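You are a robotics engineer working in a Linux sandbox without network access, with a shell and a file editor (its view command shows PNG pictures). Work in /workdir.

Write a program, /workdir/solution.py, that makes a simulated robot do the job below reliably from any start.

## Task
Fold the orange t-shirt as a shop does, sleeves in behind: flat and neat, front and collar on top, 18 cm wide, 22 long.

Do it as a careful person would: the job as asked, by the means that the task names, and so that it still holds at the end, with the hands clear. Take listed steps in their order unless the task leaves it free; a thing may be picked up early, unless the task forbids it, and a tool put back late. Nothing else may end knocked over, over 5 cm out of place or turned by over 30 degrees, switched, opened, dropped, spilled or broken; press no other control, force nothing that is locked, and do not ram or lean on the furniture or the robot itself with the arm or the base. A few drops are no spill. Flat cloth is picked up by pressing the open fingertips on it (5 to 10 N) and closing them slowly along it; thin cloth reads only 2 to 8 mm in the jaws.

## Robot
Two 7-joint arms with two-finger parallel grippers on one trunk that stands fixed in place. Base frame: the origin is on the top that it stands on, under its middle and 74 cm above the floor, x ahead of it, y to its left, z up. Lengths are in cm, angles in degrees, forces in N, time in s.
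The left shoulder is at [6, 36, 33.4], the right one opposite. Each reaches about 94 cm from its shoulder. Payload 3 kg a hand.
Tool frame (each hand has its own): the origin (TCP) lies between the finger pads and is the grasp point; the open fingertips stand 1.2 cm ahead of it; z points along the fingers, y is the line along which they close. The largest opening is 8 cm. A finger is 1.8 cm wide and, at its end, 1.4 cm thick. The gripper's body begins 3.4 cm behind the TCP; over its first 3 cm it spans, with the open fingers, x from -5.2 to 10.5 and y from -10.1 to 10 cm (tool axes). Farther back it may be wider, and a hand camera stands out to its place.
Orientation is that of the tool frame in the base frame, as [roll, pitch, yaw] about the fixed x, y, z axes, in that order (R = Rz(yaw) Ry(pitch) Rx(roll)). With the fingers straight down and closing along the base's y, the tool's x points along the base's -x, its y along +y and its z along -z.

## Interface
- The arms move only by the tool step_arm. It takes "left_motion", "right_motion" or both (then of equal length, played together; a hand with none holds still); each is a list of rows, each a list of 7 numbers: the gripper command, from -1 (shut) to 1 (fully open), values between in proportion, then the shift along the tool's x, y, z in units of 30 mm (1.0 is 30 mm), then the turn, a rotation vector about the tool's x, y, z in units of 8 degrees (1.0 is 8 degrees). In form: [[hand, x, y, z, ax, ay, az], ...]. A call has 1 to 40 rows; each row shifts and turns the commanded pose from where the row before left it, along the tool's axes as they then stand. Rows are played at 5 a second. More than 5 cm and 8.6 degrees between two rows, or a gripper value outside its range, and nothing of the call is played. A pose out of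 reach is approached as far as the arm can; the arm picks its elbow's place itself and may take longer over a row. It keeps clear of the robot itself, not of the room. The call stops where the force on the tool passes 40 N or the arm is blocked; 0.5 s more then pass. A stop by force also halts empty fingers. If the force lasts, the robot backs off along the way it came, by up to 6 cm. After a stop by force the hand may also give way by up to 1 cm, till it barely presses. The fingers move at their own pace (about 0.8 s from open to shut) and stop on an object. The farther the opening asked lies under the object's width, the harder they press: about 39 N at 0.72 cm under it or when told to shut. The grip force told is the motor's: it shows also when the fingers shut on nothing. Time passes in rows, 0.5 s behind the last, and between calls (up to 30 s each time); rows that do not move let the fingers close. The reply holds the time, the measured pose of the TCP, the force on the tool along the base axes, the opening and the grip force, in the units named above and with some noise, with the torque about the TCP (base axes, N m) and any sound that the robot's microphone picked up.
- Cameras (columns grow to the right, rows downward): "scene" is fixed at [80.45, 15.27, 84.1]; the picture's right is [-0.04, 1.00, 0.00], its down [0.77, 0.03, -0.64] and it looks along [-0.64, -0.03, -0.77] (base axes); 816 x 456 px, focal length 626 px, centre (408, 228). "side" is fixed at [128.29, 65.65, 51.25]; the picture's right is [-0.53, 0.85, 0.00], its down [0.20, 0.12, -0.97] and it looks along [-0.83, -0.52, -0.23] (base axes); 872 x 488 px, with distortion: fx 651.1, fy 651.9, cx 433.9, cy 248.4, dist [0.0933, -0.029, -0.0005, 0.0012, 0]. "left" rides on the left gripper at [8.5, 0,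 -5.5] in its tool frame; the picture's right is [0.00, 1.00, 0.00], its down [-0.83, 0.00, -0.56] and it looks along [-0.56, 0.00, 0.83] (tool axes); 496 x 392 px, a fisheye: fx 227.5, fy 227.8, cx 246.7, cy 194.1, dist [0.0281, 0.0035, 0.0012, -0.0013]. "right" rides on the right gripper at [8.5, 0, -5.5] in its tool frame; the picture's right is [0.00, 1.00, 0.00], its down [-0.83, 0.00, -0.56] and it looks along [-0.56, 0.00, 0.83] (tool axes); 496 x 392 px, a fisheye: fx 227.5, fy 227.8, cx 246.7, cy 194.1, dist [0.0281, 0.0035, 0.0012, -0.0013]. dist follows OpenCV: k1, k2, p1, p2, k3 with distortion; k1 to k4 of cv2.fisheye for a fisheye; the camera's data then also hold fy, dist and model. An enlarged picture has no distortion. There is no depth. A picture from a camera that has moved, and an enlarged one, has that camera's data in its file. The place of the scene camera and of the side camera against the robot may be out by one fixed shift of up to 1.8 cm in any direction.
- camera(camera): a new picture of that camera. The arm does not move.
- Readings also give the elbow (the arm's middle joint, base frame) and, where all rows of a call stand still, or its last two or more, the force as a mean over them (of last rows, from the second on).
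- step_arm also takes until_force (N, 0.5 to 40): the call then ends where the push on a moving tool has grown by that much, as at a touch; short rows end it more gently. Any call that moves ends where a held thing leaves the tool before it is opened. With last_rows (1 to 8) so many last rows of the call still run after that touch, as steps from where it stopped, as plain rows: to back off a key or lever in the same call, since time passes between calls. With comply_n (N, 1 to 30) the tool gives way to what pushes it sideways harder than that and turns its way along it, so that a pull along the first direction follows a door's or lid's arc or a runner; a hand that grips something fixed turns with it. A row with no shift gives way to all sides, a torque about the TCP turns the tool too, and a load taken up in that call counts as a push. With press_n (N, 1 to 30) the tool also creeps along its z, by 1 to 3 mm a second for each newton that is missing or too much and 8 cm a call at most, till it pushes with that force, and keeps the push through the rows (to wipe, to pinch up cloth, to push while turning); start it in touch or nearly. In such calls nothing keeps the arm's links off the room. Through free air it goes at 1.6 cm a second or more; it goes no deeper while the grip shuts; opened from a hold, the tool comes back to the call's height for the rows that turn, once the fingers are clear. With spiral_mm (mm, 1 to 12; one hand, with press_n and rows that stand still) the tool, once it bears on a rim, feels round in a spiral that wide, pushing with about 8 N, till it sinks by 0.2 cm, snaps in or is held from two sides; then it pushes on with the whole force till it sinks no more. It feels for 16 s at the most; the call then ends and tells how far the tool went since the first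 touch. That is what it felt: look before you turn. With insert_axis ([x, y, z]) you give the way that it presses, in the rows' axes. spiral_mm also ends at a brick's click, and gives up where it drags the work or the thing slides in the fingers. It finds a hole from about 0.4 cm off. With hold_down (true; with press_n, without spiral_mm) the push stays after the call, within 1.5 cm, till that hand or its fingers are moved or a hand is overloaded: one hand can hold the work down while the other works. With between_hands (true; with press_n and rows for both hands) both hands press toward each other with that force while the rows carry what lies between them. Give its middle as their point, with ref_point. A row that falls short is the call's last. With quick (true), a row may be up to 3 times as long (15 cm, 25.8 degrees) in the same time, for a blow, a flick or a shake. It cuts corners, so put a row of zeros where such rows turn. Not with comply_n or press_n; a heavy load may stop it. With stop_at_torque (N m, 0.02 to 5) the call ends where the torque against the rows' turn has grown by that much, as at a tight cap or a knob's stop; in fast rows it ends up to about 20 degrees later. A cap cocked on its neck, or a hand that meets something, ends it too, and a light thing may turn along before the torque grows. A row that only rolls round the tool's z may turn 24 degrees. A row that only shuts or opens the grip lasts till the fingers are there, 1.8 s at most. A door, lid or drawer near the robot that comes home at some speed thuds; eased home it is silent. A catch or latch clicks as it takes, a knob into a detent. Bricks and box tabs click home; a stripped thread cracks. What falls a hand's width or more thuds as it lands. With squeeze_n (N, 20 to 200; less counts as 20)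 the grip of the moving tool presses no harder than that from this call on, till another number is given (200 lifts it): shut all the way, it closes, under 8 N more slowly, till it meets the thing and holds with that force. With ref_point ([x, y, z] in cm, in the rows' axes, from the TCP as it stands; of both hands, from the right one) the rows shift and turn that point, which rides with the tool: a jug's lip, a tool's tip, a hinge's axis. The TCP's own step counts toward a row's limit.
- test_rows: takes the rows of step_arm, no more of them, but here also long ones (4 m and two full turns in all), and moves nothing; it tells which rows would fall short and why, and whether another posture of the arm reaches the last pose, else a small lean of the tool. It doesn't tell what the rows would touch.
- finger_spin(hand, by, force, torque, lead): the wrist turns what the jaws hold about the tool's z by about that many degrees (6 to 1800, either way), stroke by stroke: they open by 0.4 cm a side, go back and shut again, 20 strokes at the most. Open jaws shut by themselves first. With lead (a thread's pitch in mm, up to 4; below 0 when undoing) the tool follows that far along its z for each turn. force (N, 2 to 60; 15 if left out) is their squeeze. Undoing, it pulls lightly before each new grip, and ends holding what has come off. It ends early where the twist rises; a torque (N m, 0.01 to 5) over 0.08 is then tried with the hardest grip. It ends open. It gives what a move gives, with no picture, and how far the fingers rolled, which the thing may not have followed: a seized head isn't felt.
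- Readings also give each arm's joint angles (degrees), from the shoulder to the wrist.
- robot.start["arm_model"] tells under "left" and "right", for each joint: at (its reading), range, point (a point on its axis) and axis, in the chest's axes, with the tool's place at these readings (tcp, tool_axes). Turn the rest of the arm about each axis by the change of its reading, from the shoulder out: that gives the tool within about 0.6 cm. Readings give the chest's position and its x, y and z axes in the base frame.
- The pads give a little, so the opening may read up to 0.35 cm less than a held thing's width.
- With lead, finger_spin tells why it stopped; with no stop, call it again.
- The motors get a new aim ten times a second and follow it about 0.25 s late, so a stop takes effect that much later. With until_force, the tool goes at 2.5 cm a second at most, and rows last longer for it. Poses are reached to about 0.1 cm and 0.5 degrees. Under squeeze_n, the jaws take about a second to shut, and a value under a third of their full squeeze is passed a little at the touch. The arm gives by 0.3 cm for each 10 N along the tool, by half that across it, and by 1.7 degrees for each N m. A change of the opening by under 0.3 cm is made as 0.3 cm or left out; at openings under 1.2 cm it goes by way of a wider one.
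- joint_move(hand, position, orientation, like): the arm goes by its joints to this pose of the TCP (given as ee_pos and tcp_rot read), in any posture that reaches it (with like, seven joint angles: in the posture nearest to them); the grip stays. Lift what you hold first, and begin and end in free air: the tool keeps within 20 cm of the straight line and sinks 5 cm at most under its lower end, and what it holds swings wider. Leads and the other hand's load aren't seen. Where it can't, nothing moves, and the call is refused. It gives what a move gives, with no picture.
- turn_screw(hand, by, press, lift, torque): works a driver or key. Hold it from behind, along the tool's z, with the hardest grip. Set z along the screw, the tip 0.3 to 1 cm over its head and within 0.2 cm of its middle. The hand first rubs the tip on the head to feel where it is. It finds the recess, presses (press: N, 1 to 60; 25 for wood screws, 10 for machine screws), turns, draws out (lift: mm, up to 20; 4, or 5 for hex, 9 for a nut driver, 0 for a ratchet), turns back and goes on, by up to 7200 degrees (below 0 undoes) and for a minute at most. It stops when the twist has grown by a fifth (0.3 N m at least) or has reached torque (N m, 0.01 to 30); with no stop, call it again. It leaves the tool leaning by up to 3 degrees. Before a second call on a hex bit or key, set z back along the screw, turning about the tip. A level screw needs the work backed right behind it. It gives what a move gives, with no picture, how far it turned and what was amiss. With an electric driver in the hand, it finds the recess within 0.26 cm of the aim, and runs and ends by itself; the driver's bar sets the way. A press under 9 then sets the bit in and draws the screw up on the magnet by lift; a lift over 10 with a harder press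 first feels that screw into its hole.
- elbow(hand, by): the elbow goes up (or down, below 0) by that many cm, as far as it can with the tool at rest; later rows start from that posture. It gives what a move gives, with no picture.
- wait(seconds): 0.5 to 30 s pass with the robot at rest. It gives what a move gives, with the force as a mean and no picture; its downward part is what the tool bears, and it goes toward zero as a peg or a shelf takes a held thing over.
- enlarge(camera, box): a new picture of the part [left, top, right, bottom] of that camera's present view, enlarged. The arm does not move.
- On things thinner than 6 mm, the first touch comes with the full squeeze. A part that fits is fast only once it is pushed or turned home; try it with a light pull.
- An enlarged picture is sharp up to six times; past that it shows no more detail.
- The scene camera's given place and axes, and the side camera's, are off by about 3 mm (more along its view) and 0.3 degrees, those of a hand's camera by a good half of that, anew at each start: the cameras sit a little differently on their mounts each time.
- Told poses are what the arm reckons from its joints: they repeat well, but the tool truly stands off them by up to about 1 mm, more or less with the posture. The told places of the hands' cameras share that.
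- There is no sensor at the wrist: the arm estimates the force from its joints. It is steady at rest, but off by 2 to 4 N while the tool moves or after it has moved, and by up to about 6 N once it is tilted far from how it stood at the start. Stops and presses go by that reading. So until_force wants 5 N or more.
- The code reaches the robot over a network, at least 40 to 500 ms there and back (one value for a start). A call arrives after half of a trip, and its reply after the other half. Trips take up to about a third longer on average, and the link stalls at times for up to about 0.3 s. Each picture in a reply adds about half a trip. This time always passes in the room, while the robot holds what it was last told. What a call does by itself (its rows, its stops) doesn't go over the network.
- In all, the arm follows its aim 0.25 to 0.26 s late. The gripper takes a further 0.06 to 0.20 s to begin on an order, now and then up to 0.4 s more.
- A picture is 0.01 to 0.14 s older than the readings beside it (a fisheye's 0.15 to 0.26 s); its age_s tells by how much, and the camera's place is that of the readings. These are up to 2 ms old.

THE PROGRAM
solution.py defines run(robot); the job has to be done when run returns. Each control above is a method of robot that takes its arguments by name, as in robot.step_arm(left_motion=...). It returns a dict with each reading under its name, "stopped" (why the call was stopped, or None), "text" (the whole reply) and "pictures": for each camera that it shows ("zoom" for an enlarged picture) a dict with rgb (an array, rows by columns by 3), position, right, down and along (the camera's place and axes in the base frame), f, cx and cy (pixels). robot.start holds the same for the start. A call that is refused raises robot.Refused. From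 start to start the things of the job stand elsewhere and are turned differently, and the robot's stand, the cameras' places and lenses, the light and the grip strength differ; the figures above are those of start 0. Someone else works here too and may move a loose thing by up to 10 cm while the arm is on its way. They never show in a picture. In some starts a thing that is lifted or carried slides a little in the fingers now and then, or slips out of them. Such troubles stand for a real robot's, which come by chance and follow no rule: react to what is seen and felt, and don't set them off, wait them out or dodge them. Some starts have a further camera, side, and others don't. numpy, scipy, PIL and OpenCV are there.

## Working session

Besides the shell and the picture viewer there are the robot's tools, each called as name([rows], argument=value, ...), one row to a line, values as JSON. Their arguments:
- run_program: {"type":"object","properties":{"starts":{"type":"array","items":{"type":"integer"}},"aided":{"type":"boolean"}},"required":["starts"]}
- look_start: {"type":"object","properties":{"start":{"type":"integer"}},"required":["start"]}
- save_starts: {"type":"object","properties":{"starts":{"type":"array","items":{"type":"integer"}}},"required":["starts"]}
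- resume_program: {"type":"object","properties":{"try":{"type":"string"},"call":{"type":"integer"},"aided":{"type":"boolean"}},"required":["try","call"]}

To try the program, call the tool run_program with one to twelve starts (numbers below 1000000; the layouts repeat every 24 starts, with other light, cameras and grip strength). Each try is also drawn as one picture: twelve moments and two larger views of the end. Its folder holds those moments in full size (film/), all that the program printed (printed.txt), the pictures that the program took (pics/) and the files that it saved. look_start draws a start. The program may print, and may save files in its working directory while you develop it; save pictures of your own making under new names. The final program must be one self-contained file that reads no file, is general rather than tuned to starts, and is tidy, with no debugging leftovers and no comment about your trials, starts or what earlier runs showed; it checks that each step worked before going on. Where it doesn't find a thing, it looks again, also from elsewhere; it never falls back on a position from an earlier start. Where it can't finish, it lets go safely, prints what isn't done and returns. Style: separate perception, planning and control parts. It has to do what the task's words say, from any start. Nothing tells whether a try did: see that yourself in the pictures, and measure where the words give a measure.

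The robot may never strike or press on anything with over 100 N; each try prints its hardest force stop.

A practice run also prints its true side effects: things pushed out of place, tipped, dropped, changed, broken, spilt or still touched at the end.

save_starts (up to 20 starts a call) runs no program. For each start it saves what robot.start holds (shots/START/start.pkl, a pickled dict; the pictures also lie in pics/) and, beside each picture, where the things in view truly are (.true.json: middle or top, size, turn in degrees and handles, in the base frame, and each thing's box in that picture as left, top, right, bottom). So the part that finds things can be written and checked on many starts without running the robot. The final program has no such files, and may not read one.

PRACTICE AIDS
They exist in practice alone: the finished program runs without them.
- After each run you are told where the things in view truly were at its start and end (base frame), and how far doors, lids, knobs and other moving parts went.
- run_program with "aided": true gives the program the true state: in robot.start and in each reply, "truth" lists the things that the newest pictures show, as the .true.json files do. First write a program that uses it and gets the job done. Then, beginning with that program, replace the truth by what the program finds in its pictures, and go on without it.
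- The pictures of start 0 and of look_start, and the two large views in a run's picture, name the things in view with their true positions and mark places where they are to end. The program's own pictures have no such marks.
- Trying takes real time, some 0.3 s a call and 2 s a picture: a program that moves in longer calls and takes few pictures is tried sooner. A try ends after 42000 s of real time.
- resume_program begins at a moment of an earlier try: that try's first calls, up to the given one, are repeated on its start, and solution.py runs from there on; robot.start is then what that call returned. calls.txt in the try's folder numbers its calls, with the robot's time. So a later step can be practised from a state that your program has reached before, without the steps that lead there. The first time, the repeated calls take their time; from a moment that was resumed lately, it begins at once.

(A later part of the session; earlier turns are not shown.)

View /workdir/tmp/s.jpg

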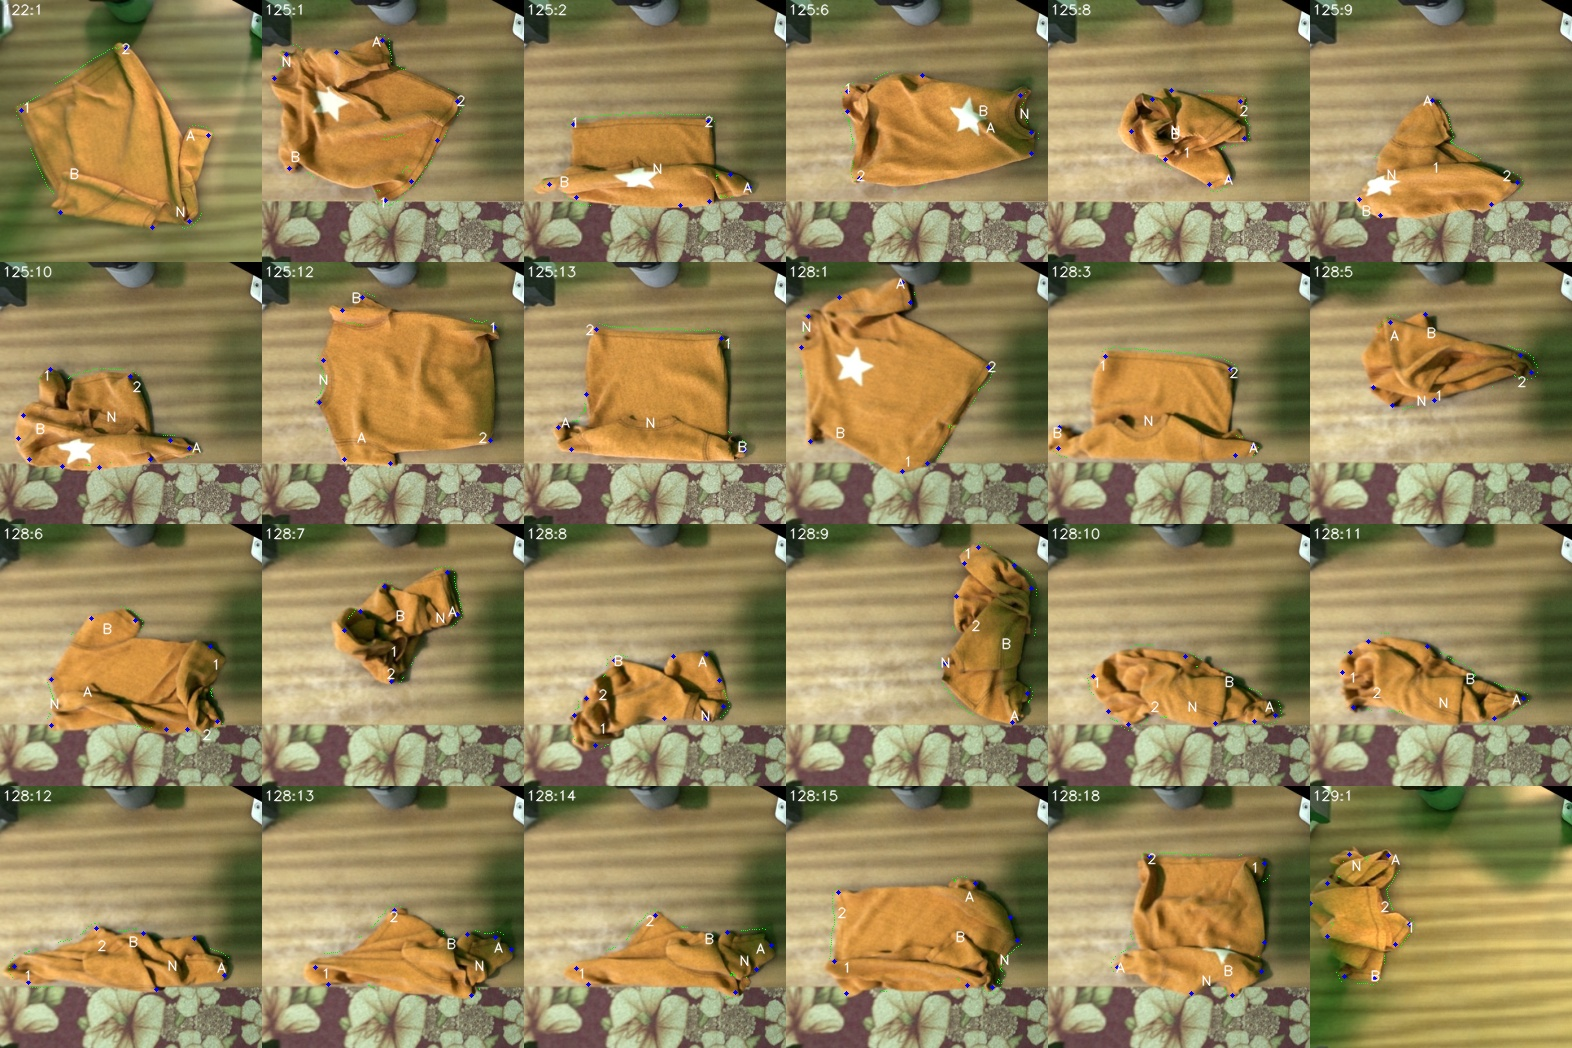

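```bash
cd /workdir && wc -l src/* && cat build.sh
```

```text
   70 src/a_base.py
   69 src/b_view.py
  207 src/c_scene.py
  118 src/d_shirt.py
   48 src/e_arm.py
  160 src/f_motion.py
  113 src/g_strokes.py
  113 src/h_steps.py
  316 src/i_control.py
  193 src/j_job.py
 1407 total
#!/bin/sh
# build.sh [extra dev files]: joins src (and the dev files) into solution.py
cd /workdir; cat src/*.py "$@" > solution.py; python3 -m py_compile solution.py && wc -l solution.py
```

```bash
cd /workdir && cat src/a_*.py src/b_*.py src/c_*.py
```

```text
"""Fold a crumpled t-shirt the way a shop does, with two arms."""
import contextlib
import itertools
from dataclasses import dataclass, replace

import cv2
import numpy as np
from scipy import ndimage
from scipy.spatial.transform import Rotation as Rot

SIDES = ("left", "right")
SIGN = {"left": 1.0, "right": -1.0}
OTHER = {"left": "right", "right": "left"}
UP = np.array([0.0, 0.0, 1.0])


class Trouble(Exception):
    """A step could not be planned, or did not go as planned."""


class Lost(Trouble):
    """The fingers did not get the cloth, or did not keep it."""


class GiveUp(Exception):
    """The job cannot be finished."""


def norm(v):
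    return np.linalg.norm(v, axis=-1)


def unit(v):
    v = np.asarray(v, float)
    return v / (norm(v)[..., None] + 1e-12)


def at(xy, z):
    return np.array([xy[0], xy[1], z], float)


def bearing(v):
    return float(np.degrees(np.arctan2(v[1], v[0])))


def toward(degrees):
    a = np.radians(degrees)
    return np.stack([np.cos(a), np.sin(a)], -1)


def left_of(v):
    v = np.asarray(v, float)
    return np.stack([-v[..., 1], v[..., 0]], -1)


def wrap(degrees, period=360.0):
    return (degrees + period / 2) % period - period / 2


def turn(rotvec):
    v = np.asarray(rotvec, float)
    return Rot.from_rotvec(v.reshape(-1, 3)).as_matrix().reshape(*v.shape, 3)


def turn_between(start, end):
    """Rotation vectors, in base axes, that take the orientations `start` to `end`."""
    m = end @ np.swapaxes(start, -1, -2)
    return Rot.from_matrix(m.reshape(-1, 3, 3)).as_rotvec().reshape(m.shape[:-1])


class View:
    """A picture with its camera: maps between pixels and the base frame. An enlarged one is part of a `whole`."""

    def __init__(self, pic, whole=None):
        self.whole = whole or self
        self.rgb = np.ascontiguousarray(pic["rgb"], dtype=np.uint8)
        self.pos = np.array(pic["position"], float)
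        self.axes = np.array([pic["right"], pic["down"], pic["along"]], float)
        self.focal = np.array([pic["f"], pic.get("fy") or pic["f"]], float)
        self.centre = np.array([pic["cx"], pic["cy"]], float)
        self.model = pic.get("model")
        self.dist = np.array(pic["dist"], float) if self.model else None

    def project(self, pts):
        """Pixels of base-frame points, and which of them fall inside the picture."""
        c = (np.asarray(pts, float) - self.pos) @ self.axes.T
        if self.model == "fisheye":
            r = np.hypot(c[..., 0], c[..., 1]) + 1e-9
            t = np.arctan2(r, c[..., 2])
            xy = c[..., :2] * (t * np.polyval([*self.dist[::-1], 1], t * t) / r)[..., None]
            ok = t < 1.12
        else:
            xy = c[..., :2] / np.maximum(c[..., 2:], 1e-3)
            r2 = (xy ** 2).sum(-1)
            ok = (c[..., 2] > 0) & (r2 < (1.0 if self.model else 25.0))
            if self.model:
                xy = xy * (1 + self.dist[0] * r2 + self.dist[1] * r2 * r2)[..., None]
        px = xy * self.focal + self.centre
        h, w = self.rgb.shape[:2]
        ok = ok & (px[..., 0] >= 0) & (px[..., 0] <= w - 1) & (px[..., 1] >= 0) & (px[..., 1] <= h - 1)
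        return px, ok

    def behind_gripper(self, pts):
        """Which points the open fingers or the palm hide from their hand's camera."""
        x, y = np.moveaxis((self.whole.project(pts)[0] - self.whole.centre) / self.whole.focal, -1, 0)
        return (y > 0.55) | ((y > 0.22) & (np.abs(x) > 0.3))

    def box(self, xy, margin):
        """The part of the picture that shows these points of the table, with a margin round them."""
        around = (xy[:, None] + margin * toward(np.arange(0, 360, 45))).reshape(-1, 2)
        px, size = self.project(np.column_stack([around, np.zeros(len(around))]))[0], self.rgb.shape[1::-1]
        return np.clip([px.min(0), px.max(0)], 0, size).astype(int).ravel().tolist()

    def rays(self, px):
        """Unit directions, in the base frame, of the rays through these pixels."""
        xy = (np.asarray(px, float) - self.centre) / self.focal
        rd = np.hypot(xy[..., 0], xy[..., 1]) + 1e-9
        t = rd
        if self.model == "fisheye":
            for _ in range(6):
                t = rd / np.polyval([*self.dist[::-1], 1], t * t)
        else:
            for _ in range(6 if self.model else 0):
                t = rd / (1 + self.dist[0] * t ** 2 + self.dist[1] * t ** 4)
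            t = np.arctan(t)
        c = np.concatenate([xy * (np.sin(t) / rd)[..., None], np.cos(t)[..., None]], -1)
        return c @ self.axes

    def on_level(self, px, z=0.0):
        d = self.rays(px)
        return self.pos + d * ((z - self.pos[2]) / d[..., 2])[..., None]

    def sample(self, pts, image=None):
        px, ok = self.project(pts)
        px = np.clip(px, -9999, 9999).astype(np.float32)
        out = cv2.remap(self.rgb if image is None else image, px[..., 0], px[..., 1], cv2.INTER_LINEAR)
        return out, ok




CELL = 0.25
CORNER = np.array([-8.0, -48.0])
GRID = np.stack(np.meshgrid(np.arange(-8, 66, CELL), np.arange(-48, 48, CELL), indexing="ij"), -1)
CLOTH_LEVEL = 0.5
FARTHEST = 60.0


def lookup(image, xy):
    """Values of a table map at points of the table."""
    cells = (np.asarray(xy, float) - CORNER) / CELL
    values = ndimage.map_coordinates(image, cells.reshape(-1, 2).T, output=float, order=1, mode="nearest")
    return values.reshape(cells.shape[:-1])


def morph(mask, operation, radius):
    disc = cv2.getStructuringElement(cv2.MORPH_ELLIPSE, (2 * round(radius / CELL) + 1,) * 2)
    return cv2.morphologyEx(mask.astype(np.uint8), operation, disc) > 0


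def local_mean(values, where, radius):
    total, weight = (cv2.GaussianBlur(np.float32(m), (0, 0), radius / CELL) for m in (values * where, where))
    return total / (weight + 1e-3)


def largest_blob(mask):
    labels, count = ndimage.label(mask)
    return labels == 1 + np.argmax(np.bincount(labels.ravel())[1:]) if count else mask


def depth_map(mask):
    """Distance to the mask's outline, positive inside."""
    inside, outside = ndimage.distance_transform_edt(mask), ndimage.distance_transform_edt(~mask)
    return CELL * np.where(mask, inside - 0.5, 0.5 - outside)


def trace(mask):
    """Points round the mask's outline, one cell apart."""
    contours, _ = cv2.findContours(mask.astype(np.uint8), cv2.RETR_EXTERNAL, cv2.CHAIN_APPROX_NONE)
    ring = smoothed(contours[0][:, 0, ::-1] * CELL + CORNER, 0.2)
    ring = np.vstack([ring, ring[:1]])
    walked = np.r_[0, np.cumsum(norm(np.diff(ring, axis=0)))]
    return np.column_stack([np.interp(np.arange(0, walked[-1], CELL), walked, c) for c in ring.T])


def smoothed(values, length, order=0):
    """Values along an outline, averaged over about that length."""
    return ndimage.gaussian_filter1d(np.asarray(values, float), length / CELL, axis=0, order=order, mode="wrap")


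def stitch_contrast(view, outline, normals):
    """How dark a line runs beside each point of the outline, where hem, cuffs and collar have their stitches."""
    across = np.arange(-2.5, 4.5, 0.07)
    points = smoothed(outline, 0.75)[:, None] + across[:, None] * normals[:, None]
    points = np.dstack([points, np.full(points.shape[:2], CLOTH_LEVEL)])
    rgb, inside = view.sample(points, cv2.GaussianBlur(view.rgb.astype(np.float32), (0, 0), view.focal[0] / 900))
    seen = inside.all(1) & ~view.behind_gripper(points).any(1)
    if not seen.any():
        return np.zeros(len(outline))
    warmth = smoothed(np.log((rgb[..., 0] + 4) / (rgb[..., 2] + 4)), 0.25)
    split = (np.median(warmth[seen][:, across < -1]) + np.median(warmth[seen][:, across > 1])) / 2
    border = smoothed(np.argmin(np.cumsum((warmth[:, across < 1.7] > split) - 0.5, 1), 1), 0.25)
    rows, columns = np.mgrid[:len(outline), 11:31]
    light = ndimage.map_coordinates(np.log(rgb[..., :2].sum(-1) + 8), [rows, border[:, None] + columns], order=1)
    light = smoothed(ndimage.gaussian_filter1d(light, 0.7), 0.4)
    dips = ndimage.maximum_filter1d(np.minimum(light[:, :-8], light[:, 8:]) - light[:, 4:-4], 3)
    return smoothed(np.clip(dips[:, 1:-1], -0.01, 0.07), 0.75).max(1) * seen


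class TableMap:
    """One hand camera's picture laid out on the table, with how much each cell is coloured like the cloth."""

    def __init__(self, view, level=CLOTH_LEVEL):
        ground = np.dstack([GRID, np.full(GRID.shape[:2], level)])
        rgb, inside = view.sample(ground, cv2.GaussianBlur(view.rgb.astype(np.float32), (0, 0), 0.6))
        self.seen = inside & ~view.behind_gripper(ground)
        self.light = np.log(rgb + 4)
        warmth = self.light[..., 0] - self.light[..., 2]
        table, cloth = self._levels(warmth[self.seen & (np.abs(GRID - [25, 0]) < [16, 28]).all(-1)])
        self.warmth = (warmth - table) / max(cloth - table, 0.4)

    @staticmethod
    def _levels(warmth):
        """Typical warmth of the table and of the cloth."""
        low, high = np.percentile(warmth, [25, 97])
        for _ in range(6):
            split = (low + high) / 2
            low, high = np.median(warmth[warmth <= split]), np.median(warmth[warmth >= split])
        return low, high

    def edge(self):
        """How far ahead the table ends: there the hue changes all along a line."""
        bare = self.seen & (np.abs(GRID[..., 1]) < 36) & (self.warmth < 0.5)
        hue = self.light - self.light.mean(-1, keepdims=True)
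        change, both = norm(hue[8:] - hue[:-8]), bare[8:] & bare[:-8]
        changed = (both & (change > 0.12)).sum(1) > 0.6 * both.sum(1) + 10
        x = GRID[4:-4, 0, 0]
        found = x[changed & (x > 30) & (x < FARTHEST)]
        return found[found < found[0] + 2.1].mean() if len(found) else FARTHEST

    def cloth(self, edge):
        """Masks of the whole shirt and of the white print on its front."""
        on_table = self.seen & (GRID[..., 0] < edge - 0.5)
        bare = on_table & (self.warmth > -0.6) & ~morph(self.warmth > 0.55, cv2.MORPH_DILATE, 1.5)
        warmth = self.warmth - np.minimum(local_mean(self.warmth, bare, 5.0), 0.05)
        orange = largest_blob(morph(self.seen & (warmth > 0.5), cv2.MORPH_OPEN, 0.5))
        bright = self.light[..., 1] > local_mean(self.light[..., 1], orange, 2.0) + 0.25
        labels, _ = ndimage.label(on_table & bright & (warmth < -0.1))
        near, white = morph(orange, cv2.MORPH_DILATE, 1.25), np.zeros_like(orange)
        for blob in (labels == i for i in np.unique(labels[near]) if i):
            rim = blob & ~ndimage.binary_erosion(blob)
            white |= blob & (near[rim].mean() > 0.5)
        patch = morph(orange | white, cv2.MORPH_CLOSE, 0.75) & morph(white, cv2.MORPH_DILATE, 2.0)
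        return ndimage.binary_fill_holes(orange | patch), white


@dataclass
class Star:
    """The print on the shirt's front: its middle, the bearing of one of its five points, and how true its shape is."""
    middle: np.ndarray
    point: float
    trueness: float


def find_star(masks):
    """The star, from the views that show most of it; None if too little of it shows."""
    cells = [GRID[mask] for mask in masks if mask.sum() > max(0.85 * masks.sum((1, 2)).max(), 15 / CELL ** 2)]
    if not cells:
        return None
    spokes = np.concatenate([(c - c.mean(0)) @ [1, 1j] for c in cells]) + 1e-9
    moment = (spokes ** 5 / np.abs(spokes) ** 2).sum() / (np.abs(spokes) ** 3).sum()
    return Star(np.mean([c.mean(0) for c in cells], 0), np.degrees(np.angle(moment)) / 5, abs(moment))


class Scene:
    """The shirt on the table, mapped from pictures taken from above."""

    def __init__(self, views, level=CLOTH_LEVEL, edge=FARTHEST):
        self.maps = [TableMap(view, level) for view in views]
        self.edge = edge if edge < FARTHEST else min(m.edge() for m in self.maps)
        masks, prints = np.swapaxes([m.cloth(self.edge) for m in self.maps], 0, 1)
        seen = np.array([m.seen for m in self.maps])
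        self.mask = largest_blob(morph((masks | ~seen).all(0) & masks.any(0), cv2.MORPH_OPEN, 0.5))
        self.print = prints.any(0) & self.mask
        self.star = find_star(prints & self.mask)
        self.face_up = self.print.sum() * CELL ** 2 > 10
        self.area = self.mask.sum() * CELL ** 2
        if self.area < 120:
            raise Trouble("the shirt is not in view")
        self.centre = GRID[self.mask].mean(0)
        self.depth = depth_map(self.mask)
        self.outline = trace(self.mask)
        normals = unit(left_of(smoothed(self.outline, 0.75, order=1)))
        self.normals = normals * np.sign(lookup(self.depth, self.outline + normals).mean())
        self.stitched = np.zeros(len(self.outline))

    def quarters(self):
        """The outline in four parts, each worth an enlarged picture."""
        halves = np.array_split(self.outline[np.argsort(self.outline[:, 1])], 2)
        return [part for half in halves for part in np.array_split(half[np.argsort(half[:, 0])], 2)]

    def read_stitches(self, views):
        """Note, from 0 to 1, where the outline is a stitched edge of the shirt rather than a fold."""
        contrast = np.max([stitch_contrast(view, self.outline, self.normals) for view in views], 0)
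        self.stitched = np.clip((contrast - 0.014) / 0.022, 0, 1)

    def between(self, first, second):
        """Indices of the outline along the shorter way from one index to another."""
        steps = int(wrap(second - first, len(self.outline)))
        return (first + np.sign(steps) * np.arange(abs(steps) + 1)) % len(self.outline)

    def stitched_beside(self, index, near, far):
        """How much of the outline is stitched before and after an index, between two distances from it."""
        steps = np.arange(near / CELL, far / CELL).astype(int)
        return self.stitched.take([index - steps, index + steps], mode="wrap").mean(1)

    def agrees(self, view, point):
        """Whether a newer picture shows the cloth round that point where it was."""
        now, distance = TableMap(view), norm(GRID - point)
        warmth = now.light[..., 0] - now.light[..., 2]
        around = now.seen & (distance < 11) & self.shows(GRID) & ~morph(self.print, cv2.MORPH_DILATE, 1.5)
        sight = [lookup(self.depth, GRID + (view.pos[:2] - GRID) * z / view.pos[2]) for z in range(8)]
        cloth, table = around & (self.depth > 1.0), around & (np.max(sight, 0) < -2.0)
        bare = now.seen & (distance < 25) & self.shows(GRID) & (np.max(sight, 0) < -2.0)
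        if not (cloth.any() and bare.any()):
            return True
        high, low = np.percentile(warmth[cloth], 60), np.percentile(warmth[table if table.sum() > 300 else bare], 40)
        changed = (distance < 6) & np.where(warmth > (high + low) / 2, table, cloth)
        return high - low > 0.25 and changed.sum() * CELL ** 2 < 8

    def shows(self, points):
        """Which points lie on the table, where cloth would be seen."""
        return points[..., 0] < self.edge - 0.5

    def bluntness(self, points, radius=4.0):
        """What part of a ring round each point is covered by cloth."""
        ring = np.asarray(points)[..., None, :] + radius * toward(np.arange(0, 360, 6))
        return np.clip(lookup(self.depth, ring) + 0.5, 0, 1).mean(-1)

    def tips(self):
        """Indices at which the outline juts out, sharpest first."""
        bluntness, found = (self.bluntness(self.outline) + self.bluntness(self.outline, 2.0)) / 2, []
        for i in np.argsort(bluntness):
            if bluntness[i] < 0.45 and (norm(self.outline[found] - self.outline[i]) > 4.5).all():
                found.append(i)
        return found
```

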